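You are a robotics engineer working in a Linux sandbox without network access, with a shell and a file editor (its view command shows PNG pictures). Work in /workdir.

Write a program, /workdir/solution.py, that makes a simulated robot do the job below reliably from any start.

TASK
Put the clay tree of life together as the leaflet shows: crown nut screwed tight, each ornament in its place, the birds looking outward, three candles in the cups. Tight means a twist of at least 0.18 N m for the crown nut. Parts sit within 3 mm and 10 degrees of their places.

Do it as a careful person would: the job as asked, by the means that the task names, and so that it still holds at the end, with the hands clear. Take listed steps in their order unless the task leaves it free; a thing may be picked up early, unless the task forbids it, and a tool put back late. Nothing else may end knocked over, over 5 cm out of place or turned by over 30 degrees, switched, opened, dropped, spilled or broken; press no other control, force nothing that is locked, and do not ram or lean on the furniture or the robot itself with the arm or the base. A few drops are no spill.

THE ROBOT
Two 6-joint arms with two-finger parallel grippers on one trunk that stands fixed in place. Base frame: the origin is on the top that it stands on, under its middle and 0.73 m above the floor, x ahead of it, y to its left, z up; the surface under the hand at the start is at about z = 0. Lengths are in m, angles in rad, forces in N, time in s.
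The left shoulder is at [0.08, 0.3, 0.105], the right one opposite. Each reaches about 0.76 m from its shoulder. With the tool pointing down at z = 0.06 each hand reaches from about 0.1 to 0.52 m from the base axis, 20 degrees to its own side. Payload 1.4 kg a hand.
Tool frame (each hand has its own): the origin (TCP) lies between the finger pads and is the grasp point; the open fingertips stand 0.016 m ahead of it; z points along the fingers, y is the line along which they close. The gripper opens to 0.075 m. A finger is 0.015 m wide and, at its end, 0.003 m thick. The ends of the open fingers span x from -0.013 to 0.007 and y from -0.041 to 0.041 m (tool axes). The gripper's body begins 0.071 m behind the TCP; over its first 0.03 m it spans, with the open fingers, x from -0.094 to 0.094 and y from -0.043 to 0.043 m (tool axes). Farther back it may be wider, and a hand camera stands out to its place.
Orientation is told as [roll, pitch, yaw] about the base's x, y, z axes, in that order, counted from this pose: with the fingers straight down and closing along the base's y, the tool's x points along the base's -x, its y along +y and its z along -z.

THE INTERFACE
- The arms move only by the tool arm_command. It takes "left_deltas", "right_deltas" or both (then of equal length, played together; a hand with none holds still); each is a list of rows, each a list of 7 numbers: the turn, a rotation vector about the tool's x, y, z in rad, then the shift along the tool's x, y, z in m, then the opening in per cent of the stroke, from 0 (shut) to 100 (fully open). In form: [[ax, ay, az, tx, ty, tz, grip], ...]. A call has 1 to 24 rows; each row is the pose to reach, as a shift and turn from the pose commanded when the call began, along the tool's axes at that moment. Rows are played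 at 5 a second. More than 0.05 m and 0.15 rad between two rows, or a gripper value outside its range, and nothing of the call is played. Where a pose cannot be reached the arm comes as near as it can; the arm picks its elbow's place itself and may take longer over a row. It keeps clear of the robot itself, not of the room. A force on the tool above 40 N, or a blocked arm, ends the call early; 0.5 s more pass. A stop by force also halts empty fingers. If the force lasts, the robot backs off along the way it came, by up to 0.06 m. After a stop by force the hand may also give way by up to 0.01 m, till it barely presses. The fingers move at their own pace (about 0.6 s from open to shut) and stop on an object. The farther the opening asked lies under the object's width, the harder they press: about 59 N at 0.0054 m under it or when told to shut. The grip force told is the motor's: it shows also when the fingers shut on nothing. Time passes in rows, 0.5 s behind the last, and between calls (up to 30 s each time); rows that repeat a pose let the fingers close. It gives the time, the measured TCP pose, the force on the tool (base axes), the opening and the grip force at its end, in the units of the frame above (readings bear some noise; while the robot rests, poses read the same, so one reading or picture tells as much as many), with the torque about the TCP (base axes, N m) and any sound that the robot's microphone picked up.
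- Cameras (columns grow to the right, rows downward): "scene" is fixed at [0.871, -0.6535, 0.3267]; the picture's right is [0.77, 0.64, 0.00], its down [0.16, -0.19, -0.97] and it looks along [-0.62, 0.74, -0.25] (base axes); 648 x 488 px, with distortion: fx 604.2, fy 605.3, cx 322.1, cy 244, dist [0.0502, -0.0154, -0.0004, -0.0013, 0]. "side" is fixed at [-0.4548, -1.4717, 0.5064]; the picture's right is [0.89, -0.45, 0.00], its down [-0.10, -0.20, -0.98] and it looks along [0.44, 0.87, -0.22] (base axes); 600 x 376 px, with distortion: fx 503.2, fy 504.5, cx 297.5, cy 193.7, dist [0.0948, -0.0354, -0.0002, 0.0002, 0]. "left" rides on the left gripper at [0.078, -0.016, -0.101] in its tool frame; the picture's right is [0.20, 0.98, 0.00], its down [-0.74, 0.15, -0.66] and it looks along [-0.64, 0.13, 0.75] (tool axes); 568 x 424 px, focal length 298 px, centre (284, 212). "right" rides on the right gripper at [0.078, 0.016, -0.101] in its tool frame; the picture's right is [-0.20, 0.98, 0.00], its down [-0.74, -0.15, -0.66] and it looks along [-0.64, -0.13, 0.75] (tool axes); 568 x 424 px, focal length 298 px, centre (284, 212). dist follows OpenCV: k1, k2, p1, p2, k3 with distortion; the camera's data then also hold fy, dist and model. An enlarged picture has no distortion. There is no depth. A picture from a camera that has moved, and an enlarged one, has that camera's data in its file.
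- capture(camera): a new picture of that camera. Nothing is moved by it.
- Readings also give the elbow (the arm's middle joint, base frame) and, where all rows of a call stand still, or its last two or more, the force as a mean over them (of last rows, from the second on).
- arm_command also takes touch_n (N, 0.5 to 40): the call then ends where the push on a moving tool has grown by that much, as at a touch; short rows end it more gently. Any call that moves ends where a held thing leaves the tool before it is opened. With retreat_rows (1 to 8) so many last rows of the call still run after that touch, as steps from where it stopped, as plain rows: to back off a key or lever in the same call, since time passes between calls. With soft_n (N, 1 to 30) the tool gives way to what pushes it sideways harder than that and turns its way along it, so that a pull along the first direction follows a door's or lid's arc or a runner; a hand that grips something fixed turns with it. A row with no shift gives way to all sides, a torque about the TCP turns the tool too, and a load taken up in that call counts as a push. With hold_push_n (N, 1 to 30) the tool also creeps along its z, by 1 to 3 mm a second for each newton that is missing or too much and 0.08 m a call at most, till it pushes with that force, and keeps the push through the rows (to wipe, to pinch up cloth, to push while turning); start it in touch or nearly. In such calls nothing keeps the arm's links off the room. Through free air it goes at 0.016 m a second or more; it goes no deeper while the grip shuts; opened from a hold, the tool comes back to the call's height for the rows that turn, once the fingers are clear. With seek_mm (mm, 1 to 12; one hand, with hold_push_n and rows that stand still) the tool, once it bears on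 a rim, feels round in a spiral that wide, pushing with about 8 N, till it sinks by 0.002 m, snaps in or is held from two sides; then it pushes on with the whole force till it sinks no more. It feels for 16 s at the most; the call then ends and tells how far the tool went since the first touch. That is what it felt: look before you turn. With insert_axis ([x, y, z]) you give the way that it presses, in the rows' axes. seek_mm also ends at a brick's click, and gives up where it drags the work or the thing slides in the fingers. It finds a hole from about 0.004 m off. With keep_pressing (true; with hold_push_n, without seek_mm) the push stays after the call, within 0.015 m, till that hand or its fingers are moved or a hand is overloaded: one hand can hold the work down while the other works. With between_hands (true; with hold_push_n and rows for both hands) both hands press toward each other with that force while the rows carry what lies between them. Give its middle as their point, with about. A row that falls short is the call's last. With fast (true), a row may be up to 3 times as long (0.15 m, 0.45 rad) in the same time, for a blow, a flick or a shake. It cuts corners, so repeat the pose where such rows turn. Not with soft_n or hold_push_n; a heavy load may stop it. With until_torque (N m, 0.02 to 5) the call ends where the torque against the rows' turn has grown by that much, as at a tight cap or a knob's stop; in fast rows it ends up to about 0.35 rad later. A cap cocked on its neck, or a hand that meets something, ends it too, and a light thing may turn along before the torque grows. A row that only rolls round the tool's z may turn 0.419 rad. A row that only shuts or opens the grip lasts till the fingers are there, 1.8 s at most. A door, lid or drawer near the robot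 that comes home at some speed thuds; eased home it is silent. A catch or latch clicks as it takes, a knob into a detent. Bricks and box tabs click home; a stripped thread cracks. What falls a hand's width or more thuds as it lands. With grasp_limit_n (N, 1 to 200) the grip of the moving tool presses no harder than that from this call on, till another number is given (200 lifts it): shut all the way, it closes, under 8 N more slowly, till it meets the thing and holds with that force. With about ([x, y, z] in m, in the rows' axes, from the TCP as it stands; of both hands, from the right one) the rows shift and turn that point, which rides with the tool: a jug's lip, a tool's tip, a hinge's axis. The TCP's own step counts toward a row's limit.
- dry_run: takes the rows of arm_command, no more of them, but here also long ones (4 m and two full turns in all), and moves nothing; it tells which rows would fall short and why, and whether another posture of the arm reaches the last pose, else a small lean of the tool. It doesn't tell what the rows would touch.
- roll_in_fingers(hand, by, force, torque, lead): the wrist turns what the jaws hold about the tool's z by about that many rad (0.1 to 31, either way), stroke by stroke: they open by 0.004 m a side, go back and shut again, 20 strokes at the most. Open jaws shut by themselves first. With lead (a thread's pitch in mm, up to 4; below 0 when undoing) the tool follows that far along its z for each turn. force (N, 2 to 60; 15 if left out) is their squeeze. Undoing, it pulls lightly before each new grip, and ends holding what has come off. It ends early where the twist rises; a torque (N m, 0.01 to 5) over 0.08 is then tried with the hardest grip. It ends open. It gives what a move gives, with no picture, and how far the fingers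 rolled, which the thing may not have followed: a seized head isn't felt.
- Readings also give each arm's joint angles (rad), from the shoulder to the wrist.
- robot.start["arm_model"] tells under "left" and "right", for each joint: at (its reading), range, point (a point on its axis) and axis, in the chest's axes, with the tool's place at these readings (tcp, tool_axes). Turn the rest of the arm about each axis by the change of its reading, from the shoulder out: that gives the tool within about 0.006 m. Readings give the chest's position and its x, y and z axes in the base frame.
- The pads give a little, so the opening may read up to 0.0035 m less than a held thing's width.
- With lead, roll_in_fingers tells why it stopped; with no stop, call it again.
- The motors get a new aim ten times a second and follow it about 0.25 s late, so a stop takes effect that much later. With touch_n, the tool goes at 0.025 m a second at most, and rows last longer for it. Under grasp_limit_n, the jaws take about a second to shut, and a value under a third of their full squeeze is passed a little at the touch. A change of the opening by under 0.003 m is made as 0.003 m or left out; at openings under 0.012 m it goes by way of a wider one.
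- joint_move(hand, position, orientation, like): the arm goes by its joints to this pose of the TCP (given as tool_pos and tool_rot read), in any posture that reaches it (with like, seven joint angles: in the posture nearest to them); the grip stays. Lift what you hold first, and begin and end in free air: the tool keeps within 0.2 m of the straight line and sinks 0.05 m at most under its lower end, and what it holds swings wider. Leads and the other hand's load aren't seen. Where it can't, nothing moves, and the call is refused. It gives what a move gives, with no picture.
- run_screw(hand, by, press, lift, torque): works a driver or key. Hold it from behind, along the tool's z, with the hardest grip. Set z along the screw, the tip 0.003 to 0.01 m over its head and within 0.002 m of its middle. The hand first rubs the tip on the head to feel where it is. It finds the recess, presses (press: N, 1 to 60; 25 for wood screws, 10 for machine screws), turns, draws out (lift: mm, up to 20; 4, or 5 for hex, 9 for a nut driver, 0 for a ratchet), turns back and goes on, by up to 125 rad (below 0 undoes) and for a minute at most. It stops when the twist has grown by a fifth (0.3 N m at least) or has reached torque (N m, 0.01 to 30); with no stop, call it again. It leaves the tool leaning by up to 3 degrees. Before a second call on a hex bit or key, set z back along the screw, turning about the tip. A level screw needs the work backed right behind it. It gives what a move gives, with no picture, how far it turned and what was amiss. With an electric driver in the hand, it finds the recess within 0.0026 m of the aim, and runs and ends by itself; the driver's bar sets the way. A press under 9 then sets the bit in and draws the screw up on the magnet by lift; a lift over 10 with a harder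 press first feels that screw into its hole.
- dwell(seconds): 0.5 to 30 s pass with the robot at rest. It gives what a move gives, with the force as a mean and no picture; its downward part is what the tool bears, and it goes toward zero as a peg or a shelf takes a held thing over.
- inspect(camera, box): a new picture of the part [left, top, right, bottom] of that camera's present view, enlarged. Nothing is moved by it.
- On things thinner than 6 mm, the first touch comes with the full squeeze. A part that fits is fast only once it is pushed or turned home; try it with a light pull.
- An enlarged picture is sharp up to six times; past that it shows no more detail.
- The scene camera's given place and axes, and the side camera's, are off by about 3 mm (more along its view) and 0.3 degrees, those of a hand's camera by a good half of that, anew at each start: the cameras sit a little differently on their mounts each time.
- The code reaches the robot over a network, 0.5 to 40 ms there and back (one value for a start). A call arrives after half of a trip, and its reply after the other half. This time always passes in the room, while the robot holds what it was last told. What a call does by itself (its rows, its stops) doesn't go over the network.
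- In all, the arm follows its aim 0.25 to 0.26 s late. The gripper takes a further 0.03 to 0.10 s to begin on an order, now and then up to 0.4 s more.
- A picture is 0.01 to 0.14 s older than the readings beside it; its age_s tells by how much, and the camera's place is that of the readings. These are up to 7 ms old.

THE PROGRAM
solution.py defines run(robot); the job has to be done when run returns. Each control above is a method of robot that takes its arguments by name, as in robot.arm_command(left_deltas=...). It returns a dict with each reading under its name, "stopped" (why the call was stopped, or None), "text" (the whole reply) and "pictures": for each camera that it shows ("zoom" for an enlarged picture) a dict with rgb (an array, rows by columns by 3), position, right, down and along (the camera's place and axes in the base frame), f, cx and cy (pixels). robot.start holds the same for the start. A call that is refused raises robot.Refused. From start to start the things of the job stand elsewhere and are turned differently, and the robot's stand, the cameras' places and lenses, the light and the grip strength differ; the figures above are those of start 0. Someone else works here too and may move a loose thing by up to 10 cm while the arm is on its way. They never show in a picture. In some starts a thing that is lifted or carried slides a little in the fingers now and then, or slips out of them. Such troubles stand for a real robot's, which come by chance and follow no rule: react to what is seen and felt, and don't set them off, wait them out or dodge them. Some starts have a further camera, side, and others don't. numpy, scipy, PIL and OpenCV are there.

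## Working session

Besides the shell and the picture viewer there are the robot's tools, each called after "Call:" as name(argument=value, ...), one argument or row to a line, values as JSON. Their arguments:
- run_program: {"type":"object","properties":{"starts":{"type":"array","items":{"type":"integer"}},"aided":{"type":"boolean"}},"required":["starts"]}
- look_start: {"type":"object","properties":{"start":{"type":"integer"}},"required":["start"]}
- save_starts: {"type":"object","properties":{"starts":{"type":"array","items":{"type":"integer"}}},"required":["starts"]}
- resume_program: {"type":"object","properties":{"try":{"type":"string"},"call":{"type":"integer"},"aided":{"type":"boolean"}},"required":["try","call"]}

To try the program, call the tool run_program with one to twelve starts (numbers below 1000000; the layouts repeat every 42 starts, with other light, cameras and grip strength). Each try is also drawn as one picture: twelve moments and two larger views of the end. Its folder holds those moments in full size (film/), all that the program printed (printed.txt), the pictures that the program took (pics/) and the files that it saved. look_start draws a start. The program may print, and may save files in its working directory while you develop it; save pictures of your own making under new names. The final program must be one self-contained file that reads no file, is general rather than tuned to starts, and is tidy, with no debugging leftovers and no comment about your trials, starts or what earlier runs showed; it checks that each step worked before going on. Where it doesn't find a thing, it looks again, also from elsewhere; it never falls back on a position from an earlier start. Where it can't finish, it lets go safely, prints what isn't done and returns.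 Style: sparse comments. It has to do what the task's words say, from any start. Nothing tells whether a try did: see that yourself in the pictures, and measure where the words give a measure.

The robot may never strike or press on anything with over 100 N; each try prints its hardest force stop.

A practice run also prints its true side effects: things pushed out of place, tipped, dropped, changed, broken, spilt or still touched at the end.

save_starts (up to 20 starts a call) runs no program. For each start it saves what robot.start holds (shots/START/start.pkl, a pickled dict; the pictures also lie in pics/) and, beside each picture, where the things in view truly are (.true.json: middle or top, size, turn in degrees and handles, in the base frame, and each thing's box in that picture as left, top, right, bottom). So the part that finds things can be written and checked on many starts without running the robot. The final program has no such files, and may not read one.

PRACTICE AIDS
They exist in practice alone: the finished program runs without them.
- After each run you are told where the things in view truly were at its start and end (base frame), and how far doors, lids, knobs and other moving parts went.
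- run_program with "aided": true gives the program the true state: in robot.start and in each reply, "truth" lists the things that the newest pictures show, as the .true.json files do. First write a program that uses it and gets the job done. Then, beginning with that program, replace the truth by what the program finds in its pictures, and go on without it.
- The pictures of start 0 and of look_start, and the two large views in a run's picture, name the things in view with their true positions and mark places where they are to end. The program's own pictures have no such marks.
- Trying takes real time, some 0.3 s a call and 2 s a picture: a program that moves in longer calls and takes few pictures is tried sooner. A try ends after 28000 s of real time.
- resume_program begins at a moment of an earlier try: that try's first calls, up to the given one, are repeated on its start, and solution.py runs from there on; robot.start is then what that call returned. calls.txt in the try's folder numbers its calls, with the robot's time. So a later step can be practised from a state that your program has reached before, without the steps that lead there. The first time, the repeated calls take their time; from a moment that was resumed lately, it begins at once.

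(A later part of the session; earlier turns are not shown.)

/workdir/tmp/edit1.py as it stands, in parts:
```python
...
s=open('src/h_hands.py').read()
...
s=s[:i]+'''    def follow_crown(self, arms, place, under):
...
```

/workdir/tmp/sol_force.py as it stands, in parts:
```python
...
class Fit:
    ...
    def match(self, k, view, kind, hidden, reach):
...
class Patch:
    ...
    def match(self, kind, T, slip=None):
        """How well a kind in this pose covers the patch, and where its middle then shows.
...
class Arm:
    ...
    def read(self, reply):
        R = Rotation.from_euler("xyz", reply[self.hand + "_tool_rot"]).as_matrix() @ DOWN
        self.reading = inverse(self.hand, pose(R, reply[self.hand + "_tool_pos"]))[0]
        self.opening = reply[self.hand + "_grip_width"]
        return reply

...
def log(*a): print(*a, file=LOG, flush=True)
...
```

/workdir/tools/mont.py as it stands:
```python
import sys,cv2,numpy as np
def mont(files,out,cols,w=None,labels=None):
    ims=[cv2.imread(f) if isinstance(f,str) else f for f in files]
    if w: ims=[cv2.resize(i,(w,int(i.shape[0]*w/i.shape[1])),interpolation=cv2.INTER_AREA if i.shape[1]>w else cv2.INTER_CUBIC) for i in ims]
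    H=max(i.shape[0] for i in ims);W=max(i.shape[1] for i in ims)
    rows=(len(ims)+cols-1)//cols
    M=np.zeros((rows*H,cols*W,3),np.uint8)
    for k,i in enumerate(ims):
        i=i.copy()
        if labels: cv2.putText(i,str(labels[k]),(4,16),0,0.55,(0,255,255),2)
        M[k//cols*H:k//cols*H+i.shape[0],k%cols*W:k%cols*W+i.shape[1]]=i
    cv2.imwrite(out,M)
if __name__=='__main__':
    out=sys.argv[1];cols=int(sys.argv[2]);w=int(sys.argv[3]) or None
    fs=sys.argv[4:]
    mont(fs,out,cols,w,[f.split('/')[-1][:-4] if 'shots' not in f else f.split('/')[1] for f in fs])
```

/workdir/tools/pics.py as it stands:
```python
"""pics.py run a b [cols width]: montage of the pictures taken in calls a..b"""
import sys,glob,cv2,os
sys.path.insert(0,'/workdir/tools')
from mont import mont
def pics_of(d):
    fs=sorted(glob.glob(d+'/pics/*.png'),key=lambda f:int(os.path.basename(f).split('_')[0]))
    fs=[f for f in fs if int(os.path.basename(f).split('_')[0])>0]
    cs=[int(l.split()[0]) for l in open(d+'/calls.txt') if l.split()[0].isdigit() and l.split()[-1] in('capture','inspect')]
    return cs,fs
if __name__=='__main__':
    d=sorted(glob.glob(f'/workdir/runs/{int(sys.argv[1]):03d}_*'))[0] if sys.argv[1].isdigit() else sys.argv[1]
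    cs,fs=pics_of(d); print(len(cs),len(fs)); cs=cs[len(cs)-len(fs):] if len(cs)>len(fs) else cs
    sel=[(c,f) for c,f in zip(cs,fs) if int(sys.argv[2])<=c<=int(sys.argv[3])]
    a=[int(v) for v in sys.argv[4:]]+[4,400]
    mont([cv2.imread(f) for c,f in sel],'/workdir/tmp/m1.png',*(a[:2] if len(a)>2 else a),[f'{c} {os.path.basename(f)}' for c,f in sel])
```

View /workdir/tmp/m1.png

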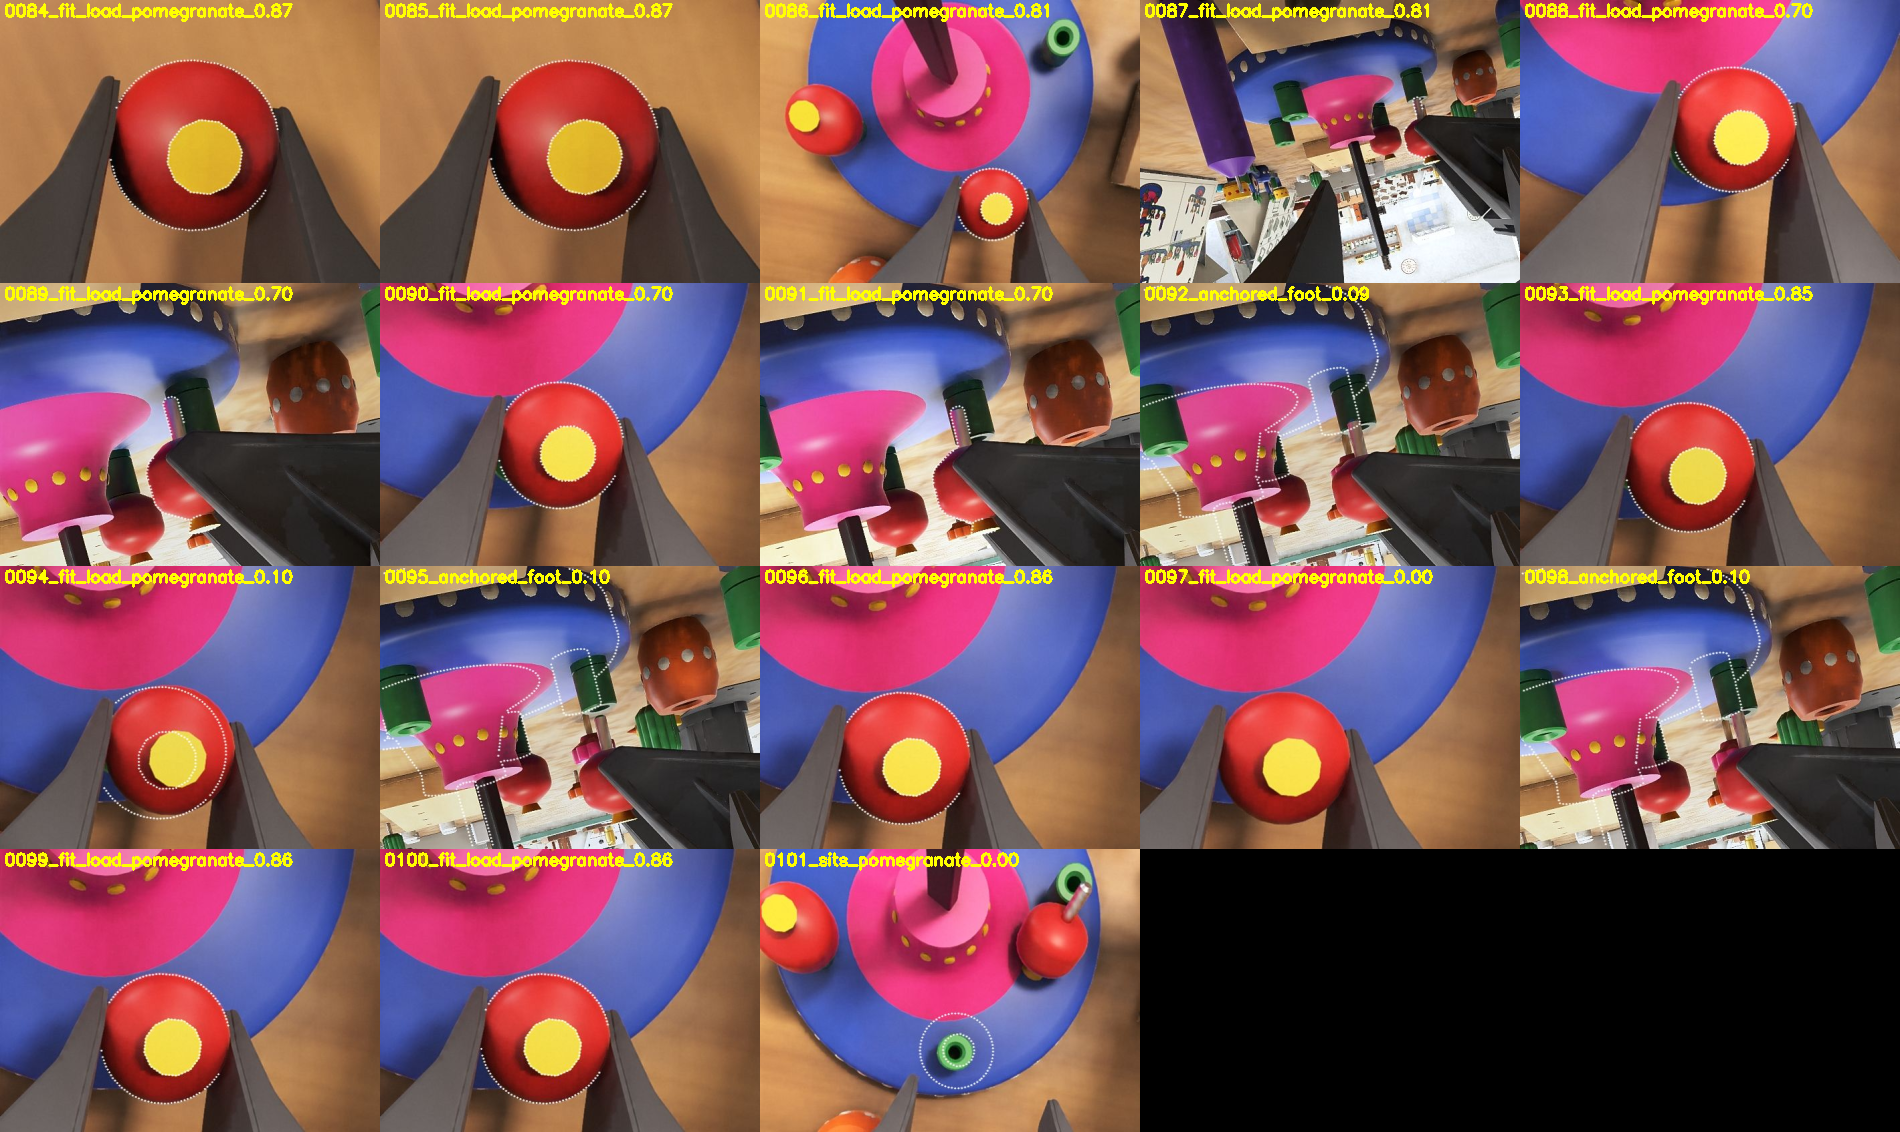

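```bash
cd /workdir && cat src/e_arm.py && cat src/f_plan.py
```

```text
# ---------------------------------------------------------------- arms

STROKE = 0.075
FRICTION_LAG = np.array([0.7, 3.0, 2.5, 7.0, 6.5, 6.5]) * 1e-3
# What the readings hide: joint offsets, sag per N m, turn and shift of the camera, turn and shift of the base.
FLAWS = np.r_[np.zeros(7), 1.1e-3, 1.1e-3, [0.012] * 3, np.zeros(12)]
FLAW_SPREAD = np.r_[[0.015] * 3, [0.05] * 3, 1e-5, 4e-4, 4e-4, [4e-3] * 3, [3e-3] * 3, [1.5e-3] * 3, [0.01] * 3, [8e-3] * 3]


def gravity_torques(hand, q):
    T, points, axes = chain(hand, q)
    masses = [(1, 1.4, (points[..., 1, :] + points[..., 2, :]) / 2), (2, 1.0, (points[..., 2, :] + points[..., 3, :]) / 2),
              (3, 0.8, (points[..., 3, :] + points[..., 4, :]) / 2), (5, 0.78, (T @ [-0.033, 0, -0.101, 1])[..., :3])]
    torques = np.zeros(np.shape(q))
    for last, mass, at in masses:
        lever = at[..., None, :] - points
        torques += (np.arange(6) <= last) * 9.81 * mass * (lever[..., 0] * axes[..., 1] - lever[..., 1] * axes[..., 0])
    return torques


class Arm:
    """One arm, moved and read in true joints and poses."""

    def __init__(self, robot, hand):
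        self.robot, self.hand = robot, hand
        self.side = SIDE[hand]
        self.home = np.array([0.35 * self.side, -0.3, 1.5, 1.2, 0, 0])
        self.grip, self.load, self.held, self.trail = STROKE, None, np.eye(4), self.home
        self.bias, self.sense = np.zeros(6), np.zeros(6)
        self.reply = self.read(robot.start)
        self.aim = forward(hand, self.reading)
        self.wide = View(robot.capture(camera=hand)["pictures"][hand])
        self.told_lens = inv(self.aim) @ self.wide.pose
        self.screen = painted(self.wide, self.fingers(self.aim), 1) >= 0
        self.window = ~grown(np.pad(self.screen[1:-1, 1:-1], 1, constant_values=True), 26)
        self.sightings, self.mishaps = [], []
        self.assume(FLAWS)

    def assume(self, flaws):
        self.flaws = flaws
        self.lens = nudged(np.eye(4), flaws[12:18]) @ self.told_lens
        self.base = nudged(np.eye(4), flaws[18:], BASE[self.hand])

    def read(self, reply):
        R = Rotation.from_euler("xyz", reply[self.hand + "_tool_rot"]).as_matrix() @ DOWN
        self.reading = inverse(self.hand, pose(R, reply[self.hand + "_tool_pos"]))[0]
        self.opening = reply[self.hand + "_grip_width"]
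        return reply

    def hidden(self, q):
        return self.flaws[:6] + self.flaws[6:12] * gravity_torques(self.hand, q)

    @property
    def q(self):
        return self.reading + self.hidden(self.reading)

    @property
    def tool(self):
        return self.forward(self.q)

    def forward(self, q):
        return self.base @ forward(self.hand, q)

    def solve(self, T):
        q, room = inverse(self.hand, inv(self.base) @ T)
        told = q - self.flaws[:6]
        return q, np.minimum(room, np.minimum(told - JOINT_LOW, JOINT_HIGH - told).min(-1))

    def balls(self, q, opening):
        """Middles and radii of the balls that fill links and hand, with a margin for all but the fingers."""
        T, points, axes = chain(self.hand, q)
        hand = hand_balls(self.hand, opening)
        X = np.concatenate([link_balls(points, axes), apply(T, hand[:, :3])], -2)
        return apply(self.base, X), np.r_[LINK_RADII + 0.008, hand[:, 3] + np.clip(hand[:, 3] - 0.005, 0, 0.005)]

    def fingers(self, tool=None):
        tool = self.tool if tool is None else tool
        return [(shape, tool @ pose(None, [0, side * self.opening / 2, 0])) for side, shape in HAND.items()]

    def look(self, around=None, margin=0.0):
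        """A picture, enlarged on the given points if there are any."""
        if around is None:
            view = View(self.robot.capture(camera=self.hand)["pictures"][self.hand])
        else:
            X, size = np.maximum(apply(inv(self.tool @ self.lens), around), [-9, -9, 0.03]), self.wide.size
            uv = np.clip(self.wide.pixels(X), 0, size)
            share = np.clip(((np.ptp(uv, axis=0) + 2 * margin * self.wide.f / X[:, 2].mean()) / size).max(), 1 / 6, 1)
            low = np.clip((uv.min(0) + uv.max(0) - share * size) / 2, 0, (1 - share) * size)
            box = [int(v) for v in np.r_[low, low + share * size]]
            view = View(self.robot.inspect(camera=self.hand, box=box)["pictures"]["zoom"])
        self.reading = inverse(self.hand, view.pose @ inv(self.told_lens))[0]
        view.pose = self.camera(self.reading)
        return view

    def camera(self, reading):
        return self.forward(reading + self.hidden(reading)) @ self.lens

    def has_in_view(self, cameras, X):
        """Which points each camera pose shows from near by, clear of the open hand and of the picture's edges."""
        local = apply(inv(cameras), X)
        at = np.clip(self.wide.pixels(local), 0, self.wide.size - 1).astype(int)
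        return self.window[at[..., 1], at[..., 0]] & (local[..., 2] > 0.1) & (np.linalg.norm(local, axis=-1) < 0.58)

    def jump(self, q):
        """Goes to a posture by the robot's own path, which also sets the command anew."""
        told = q - self.hidden(q)
        self.sense = np.sign(told - self.reading)
        self.aim = forward(self.hand, told)
        angles = Rotation.from_matrix(self.aim[:3, :3] @ DOWN).as_euler("xyz")
        self.read(self.robot.joint_move(hand=self.hand, position=self.aim[:3, 3].tolist(), orientation=angles.tolist(),
                                        like=joints_to_reading(self.hand, told)))
        self.bias = np.zeros(6)

    def send(self, aims, **options):
        """Plays commanded tool poses; tells whether they ran to their end."""
        steps = []
        for A, B in zip([self.aim] + aims, aims):
            x = gap(A, B)
            count = int(max(norm(x[:3]) / 0.145, norm(x[3:]) / 0.049)) + 1
            steps += [nudged(A, x * k / count) for k in range(1, count)] + [B]
        for first in range(0, len(steps), 24):
            part = steps[first:first + 24]
            rows = [[*turn_of(D[:3, :3]).tolist(), *D[:3, 3].tolist(), float(np.clip(100 * self.grip / STROKE, 0, 100))]
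                    for D in inv(self.aim) @ np.array(part)]
            self.reply = self.read(self.robot.arm_command(**{self.hand + "_deltas": rows}, **options))
            self.aim = part[-1]
            if self.reply["stopped"] or "out of reach" in self.reply["text"]:
                self.aim = forward(self.hand, self.reading + self.bias)
                return False
        return True

    def follow(self, postures, pace=1.0, rest=1, free=True, **options):
        """Goes through postures, ahead of the joints' friction. Only a move that ends in free air shows the sag."""
        corners = np.vstack([self.q, postures])
        path = np.vstack([np.linspace(a, b, int(np.abs(b - a).max() / 0.02) + 1, endpoint=False)
                          for a, b in zip(corners, corners[1:])] + [corners[-1]])
        T = forward(self.hand, path)
        turns = Rotation.from_matrix(T[1:, :3, :3] @ np.swapaxes(T[:-1, :3, :3], 1, 2)).magnitude()
        effort = np.max([np.linalg.norm(np.diff(T[:, :3, 3], axis=0), axis=1) / 0.042, turns / 0.118,
                         np.abs(np.diff(path, axis=0)).max(1) / 0.16], 0)
        done = np.r_[0, np.cumsum(effort / pace + 1e-9)]
        for count in itertools.count(1):
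            steps = np.minimum(1, np.minimum(np.arange(1, count + 1) * 0.6, np.arange(count, 0, -1) * 0.4))
            if steps.sum() >= done[-1]:
                break
        rows = np.array([np.interp(np.cumsum(steps) / steps.sum() * done[-1], done, joint) for joint in path.T]).T
        rows -= self.hidden(rows - self.flaws[:6])
        aims, anchor = [], self.reading
        for q in rows:
            moved = ((q - anchor) * self.sense > 0) | (np.abs(q - anchor) > 0.3 * FRICTION_LAG)
            self.sense, anchor = np.where(moved, np.sign(q - anchor), self.sense), np.where(moved, q, anchor)
            aims.append(forward(self.hand, np.clip(anchor + self.bias + FRICTION_LAG * self.sense, JOINT_LOW, JOINT_HIGH)))
        whole = self.send(aims + aims[-1:] * rest, **options)
        if whole and free:
            self.bias += 0.7 * np.clip(anchor - self.reading, -0.05, 0.05)
        return whole

    def line(self, T, pace=0.5, about=None, **options):
        """Goes straight to a tool pose; about is a point of the tool that is to move straight."""
        start, about = self.tool, np.zeros(3) if about is None else about
        x = np.r_[gap(start, T)[:3], apply(T, about) - apply(start, about)]
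        count = int(max(norm(x[:3]) / 0.05, norm(x[3:]) / 0.008)) + 1
        poses = np.array([nudged(start, x * k / count, apply(start, about)) for k in range(1, count + 1)])
        return self.follow(np.clip(self.solve(poses)[0], JOINT_LOW, JOINT_HIGH), pace, **options)

    def settle(self, T, tolerance, about=None, tries=3, **options):
        about = np.zeros(3) if about is None else about
        for _ in range(tries):
            if norm(apply(T, about) - apply(self.tool, about)) < tolerance and norm(gap(self.tool, T)[:3]) < 0.03:
                break
            if not self.line(T, 0.4, about, **options):
                return False
        return True

    def jaws(self, opening, squeeze=None, rows=1):
        self.grip = min(opening, STROKE)
        self.send([self.aim] * rows, **({} if squeeze is None else {"grasp_limit_n": squeeze}))


def calibrate(arm, foot, movable):
    """Finds the arm's flaws from its sightings (joint readings, the foot's pose in the camera's frame, weights, and where
    the foot stood, None if where it is now). Returns the foot's pose, which may shift only if it is movable, and the
    worst of the sightings' misses, in standard deviations."""
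    readings, seen, weights, stood = zip(*arm.sightings)
    readings, middle = np.array(readings), pose(None, foot.kind.centre)
    torques, seen = gravity_torques(arm.hand, readings), np.array(seen) @ middle
    whitening = np.swapaxes(np.linalg.cholesky(inv(inv(weights) + inv(information(2.5e-3, 6e-4)))), 1, 2)
    spread = np.r_[FLAW_SPREAD, np.array([0.3, 0.05, 0.05]) * (1 if movable else 1e-4)]

    def placed(x):
        return nudged(foot.pose, np.r_[0, 0, x[24:], 0])

    def misses(y):
        x = y * spread
        arm.assume(FLAWS + x[:24])
        found = arm.forward(readings + arm.flaws[:6] + arm.flaws[6:12] * torques) @ arm.lens @ seen
        true = np.array([placed(x) if T is None else T for T in stood]) @ middle
        off = np.c_[Rotation.from_matrix((found @ inv(true))[:, :3, :3]).as_rotvec(), (found - true)[:, :3, 3]]
        off = (whitening @ off[..., None])[..., 0]
        return np.r_[(off / (1 + (off ** 2).sum(1, keepdims=True) / 40) ** 0.25).ravel(), y]

    y = least_squares(misses, np.r_[(arm.flaws - FLAWS) / FLAW_SPREAD, 0, 0, 0], max_nfev=15).x
    worst = np.linalg.norm(misses(y)[:-len(y)].reshape(-1, 6), axis=1).max()
    return placed(y * spread), worst


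# ---------------------------------------------------------------- planning

BACK = 0.045
SLACK = 0.015
JOINT_EFFORT = np.array([1.5, 1.5, 1.2, 0.7, 0.7, 0.5])


class Limb:
    """An arm in some postures, as an obstacle."""
    colour = None

    def __init__(self, arm, postures, margin):
        X, radii = arm.balls(np.array(postures), arm.opening)
        keep = (radii > 0.008) | (np.arange(len(radii)) % 3 == 0)
        self.middles, self.radii = X[:, keep].reshape(-1, 3), np.tile(radii[keep] + margin, len(X))
        self.points = np.vstack([self.middles - 0.09, self.middles + 0.09])

    def field(self, X):
        return np.concatenate([(cdist(x, self.middles) - self.radii).min(1) for x in np.array_split(X, len(X) // 4000 + 1)])


def beyond(hull, X):
    """How far points lie outside a convex outline on the table."""
    return (X[..., :2] @ hull.equations[:, :2].T + hull.equations[:, 2]).max(-1)


class Unseen:
    """The room that unknown things might fill: under a floor, and beyond the fence round the kit or else far ahead."""
    name, colour, points = "unseen", None, np.array([[-2, -2, 0], [2, 2, 0.3]])

    def __init__(self):
        self.floor, self.fence = -1.0, None

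    def field(self, X):
        z = X[:, 2]
        far = 0.87 * (0.43 - X[:, 0]) + 0.5 * z if self.fence is None else 0.8 * z + 0.6 * (0.06 - beyond(self.fence, X))
        return np.minimum(np.maximum(far, z - 0.29), z - self.floor)


def clearance(arm, Q, opening, things):
    """How far links and hand keep from things, table and upper arm."""
    X, radii = arm.balls(Q, opening)
    body = slice(len(LINK_RADII) - 2, len(LINK_RADII) + 19)
    own = (np.linalg.norm(X[:, body, None] - X[:, None, :3], axis=-1) - radii[body, None] - radii[:3]).min((1, 2))
    return np.min([distances(things, X, radii), 2.5 * (X[..., 2] - radii).min(1) + 0.001, own], 0)


def mount_room(arm, Q):
    """About how far a gripper and its camera stay out of the room that the robot keeps free round the arms' mounts."""
    X = apply(forward(arm.hand, Q - arm.flaws[:6]), [[-0.036, 0, -0.046], [0.068, 0, -0.076]])
    X = np.abs(X - np.where(X[..., 1:2] > 0, BASE["left"], BASE["right"]))
    column = np.linalg.norm(np.maximum(X - 0.097 * EZ, 0), axis=-1) - [0.136, 0.082]
    plate = np.linalg.norm(np.maximum(X[..., 0, :] - [0.025, 0.147, 0.08], 0), axis=-1) - 0.032
    return np.minimum(column.min(-1), plate)


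def stations(arm, holds, poses, away, things):
    """For each hold and each pose of a part, the cost of taking it there and shifting it away, or the reverse."""
    grasps, widths, _ = map(np.array, zip(*holds))
    tools = poses[None] @ grasps[:, None]
    stops = [tools, tools @ pose(None, -BACK * EZ), shifted(tools, away)]
    Q, room = arm.solve(np.array(stops))
    room = room.min(0)
    ok = (room > 0.01) & (np.abs(Q - Q[0]).max((0, -1)) < 1.0)
    clear = np.zeros(ok.shape)
    for width in np.unique(widths):
        pick = np.nonzero(ok & (widths == width)[:, None])
        least = np.full(len(pick[0]), 0.04)
        for stop, share, opening in ((0, 1, SLACK), (1, 0.45, SLACK), (1, 1, SLACK), (2, 0.4, 0), (2, 1, 0)):
            live = least > 0.0005
            if live.any():
                q = (1 - share) * Q[0][pick][live] + share * Q[stop][pick][live]
                least[live] = np.minimum(least[live], clearance(arm, q, width + opening, things))
        clear[pick] = least
    reach = np.linalg.norm(tools[..., :2, 3] - arm.base[:2, 3], axis=-1)
    cost = 0.04 / np.maximum(room, 0.01) + 0.005 / np.maximum(clear, 5e-4) + 0.15 * np.abs(Q[0, ..., 4]) + 0.04 * Q[0, ..., 5] ** 2
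    ok, sight = clear > 0.0005, np.linspace(0.35, 1, 6)[:, None] * arm.lens[:3, 3]
    sight = np.vstack([sight, sight - sight[:, 2:] * BACK / sight[-1, 2] * EZ])
    cost[ok] += 150 * np.maximum(0.012 - mount_room(arm, Q[0][ok]), 0)
    cost[ok] += sum(2 * np.exp(-10 * ((Q[0][ok] - q) ** 2).sum(-1)) for q in arm.mishaps)
    cost[ok] += 150 * np.maximum(0.012 - distances(things, apply(tools[ok], sight), 0.0), 0)
    return np.where(ok, cost + 3 * np.maximum(reach - 0.42, 0), np.inf)


def find_path(arm, goal, opening, things, doubts, rng):
    """Postures that lead to the goal at a safe distance from things, from doubtful room and from the mounts, or None.
    Only near an end that lies closer to one of these may the way do so too."""
    ends = np.array([arm.q, goal])
    tools, slope, slender = arm.forward(ends), 0.5, hand_balls(arm.hand, opening)
    slender = np.vstack([slender[slender[:, 3] < 0.005, :3]] + ([apply(arm.held, arm.load.kind.balls)] if arm.load else []))

    def margins(Q):
        X = apply(arm.forward(Q), slender)
        return np.array([clearance(arm, Q, opening, things), np.minimum(distances(things, X, 0.002), X[..., 2].min(1)),
                         np.minimum(clearance(arm, Q, opening, doubts), distances(doubts, X, 0.002)), 2 * mount_room(arm, Q)])

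    least, room = margins(ends)[:, None], min(arm.solve(tools)[1].min() - 0.01, 0.02)
    least[:2] = np.minimum(least[:2], np.maximum(least[1::-1], 0))

    def free(Q):
        away = cdist(arm.forward(Q)[:, :3, 3], tools[:, :3, 3])
        need = np.where(least < 0, least + slope * away, 0.6 * least + 0.18 * away) - 0.001
        return (arm.solve(arm.forward(Q))[1] > room) & (margins(Q) > np.minimum(need.min(2), 0.022)).all(0)

    def passable(a, b):
        Q = np.linspace(a, b, int(norm((b - a) * JOINT_EFFORT) / 0.045) + 3)[1:-1]
        return free(Q[::4]).all() and free(Q).all()

    if passable(*ends):
        return ends[1:]
    above = arm.solve(np.array([shifted(T, h * EZ) for T in tools for h in (0.04, 0.09, 0.15)]))[0]
    for count, spread, slope in ((60, 0.15, 0.5), (150, 0.3, 0.4), (400, 0.6, 0.18), (150, 0.3, 0.06)):
        along = np.clip(rng.uniform(-0.4, 1.4, (count, 1)), 0, 1)
        nodes = ends[0] + along * (ends[1] - ends[0]) + rng.normal(size=(count, 6)) * rng.uniform(0, spread, (count, 1))
        nodes[:, 1] -= rng.uniform(0, 2 * spread + 0.2, count)
        nodes = np.clip(np.vstack([nodes, above, arm.trail]), JOINT_LOW + 0.12, JOINT_HIGH - 0.12)
        nodes = np.vstack([ends, nodes[free(nodes) & (arm.solve(arm.forward(nodes))[1] > 0.03)]])
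        lengths = cdist(nodes * JOINT_EFFORT, nodes * JOINT_EFFORT) + 0.1
        tried = np.zeros(lengths.shape, bool)
        for _ in range(2 * count):
            far, before = dijkstra(lengths, indices=1, return_predecessors=True)
            if far[0] > 1e3:
                break
            way = [0]
            while way[-1] != 1:
                way.append(before[way[-1]])
            for a, b in zip(way, way[1:]):
                if not tried[a, b] and not passable(nodes[a], nodes[b]):
                    lengths[a, b] = lengths[b, a] = 1e6
                    break
                tried[a, b] = True
            else:
                return nodes[way[1:]]
    return None
```

```bash
cd /workdir && sed -n 196,232p runs/046_start1162/calls.txt | cut -c1-330; cat tools/harness.py; cat tools/dev.py; cat tools/runs.py
```

```text
196 315.7 s arm_command
197 317.4 s arm_command
198 318.8 s arm_command
199 318.8 s inspect
200 326.3 s arm_command
201 330.4 s arm_command
202 335.7 s arm_command
203 335.7 s inspect
204 335.8 s inspect
205 337.5 s arm_command
206 337.5 s inspect
207 337.6 s inspect
208 339.2 s arm_command
209 339.2 s inspect
210 339.2 s inspect
211 340.9 s arm_command
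212 340.9 s inspect
213 340.9 s inspect
214 342.2 s arm_command
215 342.2 s inspect
216 342.2 s inspect
217 343.5 s arm_command
218 344.4 s arm_command
219 345.3 s arm_command
220 346.2 s arm_command
221 347.4 s arm_command
222 347.4 s inspect
223 347.4 s inspect
224 348.9 s arm_command
225 349.8 s arm_command
226 351.3 s arm_command
227 351.3 s inspect
228 351.3 s inspect
229 356.8 s arm_command
230 362.2 s arm_command
231 364.7 s arm_command
232 365.5 s joint_move


# ---- development harness
import pickle, time, base64, zlib, os, sys, traceback
np.set_printoptions(precision=1, suppress=True, linewidth=190)
SHOTS = []; T00 = time.time(); JOB = None; DRAW = True
LOG = open('log.txt', 'w')
def log(*a): print(*a, file=LOG, flush=True)
def draw(view, items, name):
    SHOTS.append(name)
    if not DRAW: return
    im = view.rgb[:, :, ::-1].astype(np.uint8).copy()
    for k, (s, T) in enumerate(items):
        h = view.hands + [o for j, (s2, P) in enumerate(list(items)) if j != k for o in outlines(view, s2, P)]
        X, n, a, b = contour(view, s, T, h, 5)
        for p in view.pixels(X): cv2.circle(im, (int(p[0] * 16 - 8), int(p[1] * 16 - 8)), 14, (255, 255, 255), -1, cv2.LINE_AA, 4)
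    cv2.imwrite(f"d{len(SHOTS):04d}_{name.replace(' ', '_')}.jpg", im, [cv2.IMWRITE_JPEG_QUALITY, 80])
class Counted:
    def __init__(s, robot): s._r = robot; s.n = 0; s.t = 0; s.pics = 0
    def __getattr__(s, k):
        f = getattr(s._r, k)
        if k in ('start', 'Refused'): return f
        def g(**kw):
            r = f(**kw); s.n += 1; s.t = r.get('time_s', s.t); s.last = r; s.pics += k in ('capture', 'inspect')
            if r.get('stopped'): log('   !! STOP', s.n, r['stopped'])
            for l in r.get('text', '').split('\n'):
                if 'out of reach' in l: log('   !! REACH', s.n, l)
                if 'sound' in l or 'heard' in l: log('   !! SOUND', s.n, l)
            return r
        return g
def save_state(job, name):
    ix = lambda t: job.things.index(t) if t in job.things else None
    st = dict(things=[(t.kind.name, t.pose, ix(t.host)) for t in job.things], fixtures=[(t.kind.name, t.pose) for t in job.fixtures], yard=job.yard and job.yard.points,
              parts=[(ix(p.part), p.seat) for p in job.steps], flags={k: getattr(job, k) for k in ('surveyed', 'stand_chosen', 'tight', 'lost_at')},
              arms=[{k: v for k, v in a.__dict__.items() if k in ('flaws', 'aim', 'bias', 'sense', 'grip', 'told_lens', 'sightings', 'held', 'screen', 'window')} for a in job.arms],
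              loads=[ix(a.load) for a in job.arms], call=job.robot.n, rng=job.rng.bit_generator.state)
    pickle.dump(st, open(f'state_{job.robot.n:04d}_{name.replace(" ", "_")}.pkl', 'wb'))
def load_state(job, st):
    job.things = [Thing(job.kinds[n], T) for n, T, h in st['things']]; job.fixtures = [Thing(job.kinds[n], T) for n, T in st['fixtures']]
    job.yard = ConvexHull(st['yard']) if st.get('yard') is not None else None; job.fence_in(); at = lambda k: None if k is None else job.things[k]
    for t, s in zip(job.things, st['things']): t.host = at(s[2])
    for p, (k, seat) in zip(job.steps, st['parts']):
        p.part = at(k)
        if p.name in ('foot', 'crown nut'): p.seat = seat
    job.foot = job.things[0]; job.__dict__.update(st['flags']); job.rng.bit_generator.state = st['rng']
    for a, d, k in zip(job.arms, st['arms'], st['loads']): a.__dict__.update(d); a.assume(a.flaws); a.load = at(k)
    job.robot.n = st['call'] + 2
_recognise = recognise
def recognise(patches, kinds, others):
    r = _recognise(patches, kinds, others); score, kind, T = r
    name = f"rec{len(patches)} {kind.name if kind else None} {score:.2f}"
    if kind:
        draw(patches[-1].view, [(kind.shape, T)], name)
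        log('     ', len(SHOTS), name, apply(T, kind.centre) * 1e3, 'tilt', round(angle(T[:3, 2], EZ) / DEG), 'low', round(apply(T, kind.points)[:, 2].min() * 1e3, 1))
    return r
_find_board = find_board
def find_board(views, masks, corners, places):
    score, T = _find_board(views, masks, corners, places); log('   board', corners[2] * 1e3, round(score, 2), T[:3, 3] * 1e3, round(heading(T) / DEG, 1))
    return score, T
_find_disc = find_disc
def find_disc(view):
    r = _find_disc(view); log('      disc', round(r[0], 2), r[1] * 1e3); return r
_calibrate = calibrate
def calibrate(arm, foot, movable):
    r = _calibrate(arm, foot, movable); log('      calib', arm.hand, len(arm.sightings), 'worst', round(r[1], 1), r[0][:3, 3] * 1e3); return r
_fit = Table.fit
def fit(self, views, thing, belief, reaches, start=None):
    f = _fit(self, views, thing, belief, reaches, start); who = sys._getframe(1).f_code.co_name; c = thing.kind.centre
    if start is None and (who != "spot_foot" or f.score > 0.5):
        n0 = len(SHOTS) + 1
        if who != 'anchored' or f.score < 0.4:
            for v in (views[-1:] if who == 'locate' else views if who != 'follow_host' or f.score < 0.4 else []): draw(v, [(thing.kind.shape, f.pose)], f'{who} {thing.kind.name} {f.score:.2f}')
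        P = thing.kind.like(f.pose, thing.pose)
        log('      ', who, thing.kind.name, len(views), round(f.score, 2), 'deg', gap(thing.pose, P)[:3] / DEG, 'mm', (apply(P, c) - thing.centre) * 1e3, f'd{n0}' if len(SHOTS) >= n0 else '', f'c{self.robot.n}')
    return f
Table.fit = fit
def traced(cls, name, before=None, after=None):
    f = getattr(cls, name)
    def g(*a, **k):
        if before: before(*a, **k)
        r = f(*a, **k)
        if after: after(r, *a, **k)
        return r
    setattr(cls, name, g)
def stamp(job): return f'[call {job.robot.n} t {job.robot.t:.0f} real {time.time() - T00:.0f}]'
def tiltof(G): return round(angle(G[:3, 2], -EZ) / DEG)
for _n in ('begin', 'fill', 'stand_foot', 'screw', 'straighten', 'review', 'recover'):
    traced(Job, _n, lambda job, place, _n=_n: (log(_n.upper(), place.name, stamp(job)), save_state(job, _n + '_' + place.name)))
traced(Job, 'carry', lambda job, leg: log('  carry', leg.thing.kind.name, leg.thing.centre * 1e3, 'tilt', round(angle(leg.thing.pose[:3, 2], EZ) / DEG), leg.arm.hand, 'cost', round(leg.cost, 2), 'w', leg.width * 1e3, 'in part', tiltof(leg.grasp), 'on table', tiltof(leg.thing.pose @ leg.grasp), '->', leg.end.name, leg.end.pose[:3, 3] * 1e3, stamp(job)))
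traced(Job, 'choose_stand', None, lambda r, job: log('  stand', job.foot.pose[:3, 3] * 1e3, round(heading(job.foot.pose) / DEG), '->', job.steps[0].seat[:3, 3] * 1e3, round(heading(job.steps[0].seat) / DEG)))
traced(Job, 'bear', None, lambda r, job, arm, goal, h, *a, **k: log('    bear', round(h * 1e3, 1), 'off', (arm.load.pose[:3, 3] - goal[:3, 3] - h * EZ) * 1e3, 'tilt', round(angle(arm.load.pose[:3, 2], goal[:3, 2]) / DEG, 1), 'F', arm.reply[arm.hand + '_ft_force'], 'w', round(arm.opening * 1e3, 1)))
traced(Job, 'fit_load', None, lambda r, job, arm, *a: log('    !! SLID' if r > 0.007 else '    load off', round(r * 1e3, 1)) if r > 0.004 else None)
traced(Job, 'post', None, lambda r, job, arm, point, *a: log('    post', len(r), ((r[-1].tool @ r[-1].lens)[:3, 3] - point) * 1e3, 'own', ((arm.tool @ arm.lens)[:3, 3] - point) * 1e3, stamp(job)))
traced(Job, 'best_stroke', None, lambda r, job, thing, *a: log('    stroke', r[0].hand, 'w', r[2] * 1e3, 'tilt', tiltof(r[1]), 'by', round(r[3] / DEG)))
traced(Job, 'swivel', None, lambda r, job, arm, start, axis, a0, a, *_, **k: log('    swivel', round(a / DEG), 'off', gap(swivelled(start, a, axis), arm.tool)[3:] * 1e3, 'F', arm.reply[arm.hand + '_ft_force'], 'T', arm.reply[arm.hand + '_wrist_torque'], 'z', round(arm.tool[2, 3] * 1e3, 1)) if a else None)
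traced(Job, 'nut_dots', None, lambda r, job, *a: log('    dots', round(abs(r), 3), round(np.angle(r) / DEG / 10, 1), 'tree', round(heading(job.foot.pose) / DEG, 1), job.foot.pose[:2, 3] * 1e3))
traced(Job, 'thread_left', None, lambda r, job, *a: log('    thread left', round(r * 1e3, 2), stamp(job)))
for _n in ('search', 'find_foot', 'learn_both', 'lay_aside', 'check', 'set_down', 'insert', 'descend'): traced(Job, _n, lambda job, *a, _n=_n: log('   ', _n, stamp(job)))
traced(Job, 'search', None, lambda r, job, *a: log('   searched: missing', [k.name for k in job.missing()], 'unsure', [t.kind.name for t in job.things if t.glimpse], stamp(job)))
_pinch = Hands.pinch
def pinch(self, arm, width, squeeze):
    try: _pinch(self, arm, width, squeeze)
    finally: log('    pinch', round(width * 1e3, 1), '->', round(arm.opening * 1e3, 1), arm.reply[arm.hand + '_gripper_force'])
Hands.pinch = pinch
TROUBLES = []; MAXT = 60
def _tinit(self, *a):
    TROUBLES.append(type(self))
    if TROUBLES.count(Trouble) > MAXT: log('ABORT', *a); JOB.reviewed = True
    Exception.__init__(self, *a); log('  !! TROUBLE', type(self).__name__, *a, [f.name for f in traceback.extract_stack()[-7:-1] if f.name != 'g'], stamp(JOB))
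Trouble.__init__ = _tinit
def setup(robot):
    global JOB
    JOB = job = Job(Counted(robot))
    if STATE: load_state(job, pickle.loads(zlib.decompress(base64.b64decode(STATE))))
    return job
def run(robot):
    job = setup(robot)
    try: job.work()
    finally:
        job.finish(); save_state(job, 'end'); print(stamp(job), 'pics', job.robot.pics)
import sys,glob,pickle,os
sys.path.insert(0,'/workdir/tools')
from mont import mont
import grid
def source(upto='z'): return ''.join(open(f).read() for f in sorted(glob.glob('/workdir/src/?_*.py')) if os.path.basename(f)[0]<=upto)
for _f in sorted(glob.glob('/workdir/src/?_*.py')): exec(compile(open(_f).read(),_f,'exec'))
np.set_printoptions(precision=2,suppress=True,linewidth=170)
def draw(view,items,others=(),up=1,im=None,col=(255,255,255),gain=1):
    if im is None:
        im=(255*(view.rgb[:,:,::-1]/255)**(1/gain)).astype(np.uint8).copy()
        if up!=1: im=cv2.resize(im,None,fx=up,fy=up,interpolation=cv2.INTER_CUBIC)
    for k,(s,T) in enumerate(items):
        h=[o for j,(s2,P) in enumerate(list(items)+list(others)) if j!=k for o in outlines(view,s2,P)]
        X,n,a,b=contour(view,s,T,h,4/up)
        for p in view.pixels(X)*up: cv2.circle(im,(int(p[0]*16-8),int(p[1]*16-8)),14,col,-1,cv2.LINE_AA,4)
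    return im
def aspic(view): return dict(rgb=view.rgb.astype(np.uint8),position=view.pose[:3,3],right=view.pose[:3,0],down=view.pose[:3,1],along=view.pose[:3,2],f=view.f,cx=view.centre[0],cy=view.centre[1])
def rd(r,h):
    T=pose(Rotation.from_euler('xyz',r[h+'_tool_rot']).as_matrix()@DOWN,r[h+'_tool_pos'])
    return T,inverse(h,T)[0]
def sdist(view,piece,T,q):
    uv=view.pixels(apply(inv(view.pose)@T,piece.points)); P=uv[cv2.convexHull(uv.astype(np.float32),returnPoints=False)[:,0]]
    e=np.roll(P,-1,0)-P; k=np.linalg.norm(e,axis=1)>1e-3; n=unit(e[k,::-1]*[1,-1])
    return (q@n.T-(n*P[k]).sum(1)).max(1)
def owned(view,shape,T,others,reach,step=4):
    X,n,a,b=contour(view,shape,T,others,step); uv=view.pixels(X)
    if len(X)<8: return None
    at,cl=find_borders(view,uv,n,a,b,reach,True)
    own=outlines(view,shape,T); Tc=inv(view.pose)@T
    idx=np.array([k for k,p in enumerate(shape) if Outline(view,p,Tc).shown])
    who=idx[first_hit(view,own,uv-0.3*n)]
    k=cl>0.35
    return (uv+at[:,None]*n)[k],who[k],cl[k]
def bundle(build,P,obs,fixed=(),rounds=(8,5,4,3,3),sig=2.0,belief=None,others=None,colours=None):
    """obs: list of [view,T,T_prior]; P dict of params"""
    names=[k for k in P if k not in fixed]; P=dict(P); P0=dict(P)
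    belief=information(0.1,0.03) if belief is None else belief
    for reach in rounds:
        S=build(P); Sd=[build({**P,k:P[k]+0.05}) for k in names]
        H=np.eye(len(names))/sig**2; g=np.array([P[k]-P0[k] for k in names])/sig**2; back=[]; allr=[]
        for i,o in enumerate(obs):
            v,T,Tp=o; m=owned(v,build(P,colours[i]) if colours and colours[i] else S,T,others[i] if others else [],reach)
            if m is None: back.append(None); continue
            q,who,cl=m
            def res(S2,T2,base=None):
                r=np.zeros(len(q)) if base is None else base.copy()
                for k in np.unique(who):
                    if base is not None and S2[k].points.shape==S[k].points.shape and np.allclose(S2[k].points,S[k].points,atol=1e-9): continue
                    r[who==k]=sdist(v,S2[k],T2,q[who==k])
                return r
            r=res(S,T); allr.append(r)
            A=np.array([(res(s,T,r)-r)/0.05 for s in Sd]).T
            B=np.array([(res(S,nudged(T,e*1e-4))-r)/1e-4 for e in np.eye(6)]).T
            w=cl**2/(1+(r/max(1.2,reach/3))**2)**2/1.5**2
            BB=np.linalg.inv(B.T@(B*w[:,None])+belief); AB=A.T@(B*w[:,None]); gb=B.T@(w*r)+belief@gap(Tp,T)
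            H+=A.T@(A*w[:,None])-AB@BB@AB.T; g+=A.T@(w*r)-AB@BB@gb; back.append((BB,AB,gb))
        d=-np.linalg.solve(H,g)
        for k,x in zip(names,d): P[k]+=x
        for o,b in zip(obs,back):
            if b: o[1]=nudged(o[1],-b[0]@(b[2]+b[1].T@d))
    sd=np.sqrt(np.diag(np.linalg.inv(H)))
    print('mad px',np.median(np.abs(np.concatenate(allr))).round(2),' '.join(f'{k}={P[k]:.2f}({s:.2f})' for k,s in zip(names,sd)))
    return P
# exec after tools/dev.py: replay helpers
import json,pickle,glob,os
from pics import pics_of
class _Stub:
    class Refused(Exception): pass
    def __init__(s,start=0): s.start=pickle.load(open(f'/workdir/shots/{start}/start.pkl','rb')); s.n=0
    def capture(s,camera): return s.start
def rundir(n): return sorted(glob.glob(f'/workdir/runs/{int(n):03d}_*'))[0] if str(n).isdigit() else n
def job_of(statefile):
    st=pickle.load(open(statefile,'rb')); job=Job(_Stub())
    job.things=[Thing(job.kinds[n],T) for n,T,h in st['things']]; job.fixtures=[Thing(job.kinds[n],T) for n,T in st['fixtures']]
    job.yard = ConvexHull(st['yard']) if st.get('yard') is not None else None; job.fence_in(); at=lambda k: None if k is None else job.things[k]
    for t,s in zip(job.things,st['things']): t.host=at(s[2])
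    for p,(k,seat) in zip(job.steps,st['parts']):
        p.part=at(k)
        if p.name in('foot','crown nut'): p.seat=seat
    job.foot=job.things[0]; job.__dict__.update(st['flags']); job.rng.bit_generator.state=st['rng']
    for a,d,k in zip(job.arms,st['arms'],st['loads']):
        a.__dict__.update(d); a.assume(a.flaws); a.load=at(k); a.reading=inverse(a.hand,a.aim)[0]; a.opening=a.grip
    return job
def view_of(job,run,call,hand=None,opening=None):
    cs,fs=pics_of(rundir(run)); cs=cs[len(cs)-len(fs):]; f=fs[cs.index(call)]
    pic=json.load(open(f[:-3]+'json')); pic['rgb']=cv2.imread(f)[:,:,::-1]; v=View(pic)
    if hand is None: hand=min((0,1),key=lambda k:norm(v.pose[:3,3]-BASE[HANDS[k]]))
    a=job.arms[hand]; a.reading=inverse(a.hand,v.pose@inv(a.told_lens))[0]; v.pose=a.camera(a.reading)
    if opening is not None: a.opening=opening
    v.hands=[o for shape,T in a.fingers() for o in outlines(v,shape,T)]
    return v
```

```bash
cd /workdir && cat > tmp/t30.py <<'EOF'
import re,glob,sys,numpy as np
rows=[]
for f in sorted(glob.glob('runs/04[0-9]_*/log.txt')+glob.glob('runs/03[6-9]_*/log.txt')):
    L=open(f).read().split('\n'); name=None; k=None
    for l in L:
        if l.startswith('  carry'): name=l.split('->')[1].split('[')[0].strip(); hand='left' if ' left cost' in l else 'right'
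        if l.startswith('    insert'): k=0; seq=[]; 
        if l.startswith('    descend') and k is not None:
            rows.append((f.split('/')[1],name,hand,seq)); k=None
        m=re.match(r'    bear ([\d.\-]+) off \[(.*?)\]',l)
        if m and k is not None: seq.append([float(x) for x in m.group(2).split()])
z=np.array([r[3][0][2] for r in rows]); xy=np.array([np.hypot(*r[3][0][:2]) for r in rows])
print(len(z),'first z pct',np.percentile(z,[0.2,1,2,5,10,25,50,75,90,95,99]).round(1))
print('first xy pct',np.percentile(xy,[25,50,75,90,95,99]).round(1))
zm=np.array([min(s[2] for s in r[3]) for r in rows])
print('min z pct',np.percentile(zm,[0.2,1,2,5,10,25,50]).round(1))
for r,m in zip(rows,zm):
    if m<-4.5: print(r[0],r[1],r[2],[tuple(s) for s in r[3]])
EOF
python tmp/t30.py
```

```text
926 first z pct [-16.1  -3.3  -2.9  -2.3  -1.8  -1.1  -0.4   0.3   0.8   1.3   2.2]
first xy pct [0.8 1.3 1.9 2.6 3.  5.1]
min z pct [-16.8  -4.2  -3.   -2.4  -2.   -1.2  -0.6]
037_start69 long bough left [(0.2, 1.2, -5.2), (-1.1, -0.9, 1.1)]
037_start70 front left pomegranate left [(3.5, -7.8, -11.3), (-3.1, -2.1, -6.3), (-0.6, 7.7, -4.0), (-1.1, 4.0, -2.5), (-0.0, 0.2, -0.2)]
037_start70 front right pomegranate left [(6.1, 2.6, -15.8), (1.5, 0.3, -10.0), (-3.8, -0.6, -3.9), (-3.0, 1.2, -4.3), (0.1, -0.3, 0.0)]
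037_start70 back right cactus left [(-0.4, 0.2, -16.7), (0.4, -0.1, -7.3), (-0.4, 0.1, -0.5)]
037_start79 bead right [(38.2, 21.8, -5.5), (-0.5, -0.7, -1.5), (27.9, 16.8, -2.8), (0.8, -0.6, -0.5), (-0.6, 0.0, -0.3)]
039_start91 orange flower left [(1.6, 3.4, -1.6), (0.9, 0.2, 3.1), (-0.8, -0.5, -2.3), (0.7, 0.8, 1.8), (-2.4, 3.8, -7.7)]
040_start117 teal bird left [(-11.0, 16.6, -16.0), (-19.1, 21.8, -17.8), (-18.2, 21.1, -16.3)]
046_start1162 front left pomegranate left [(-0.8, -5.9, -5.3), (-2.1, 2.4, -4.2), (0.3, 0.4, 0.3)]
046_start1162 front right pomegranate left [(4.3, -3.3, -17.5), (-2.4, 2.2, -13.2), (-1.4, 0.4, -4.4), (-2.0, 5.0, -2.8), (0.5, -0.2, -0.7)]
```

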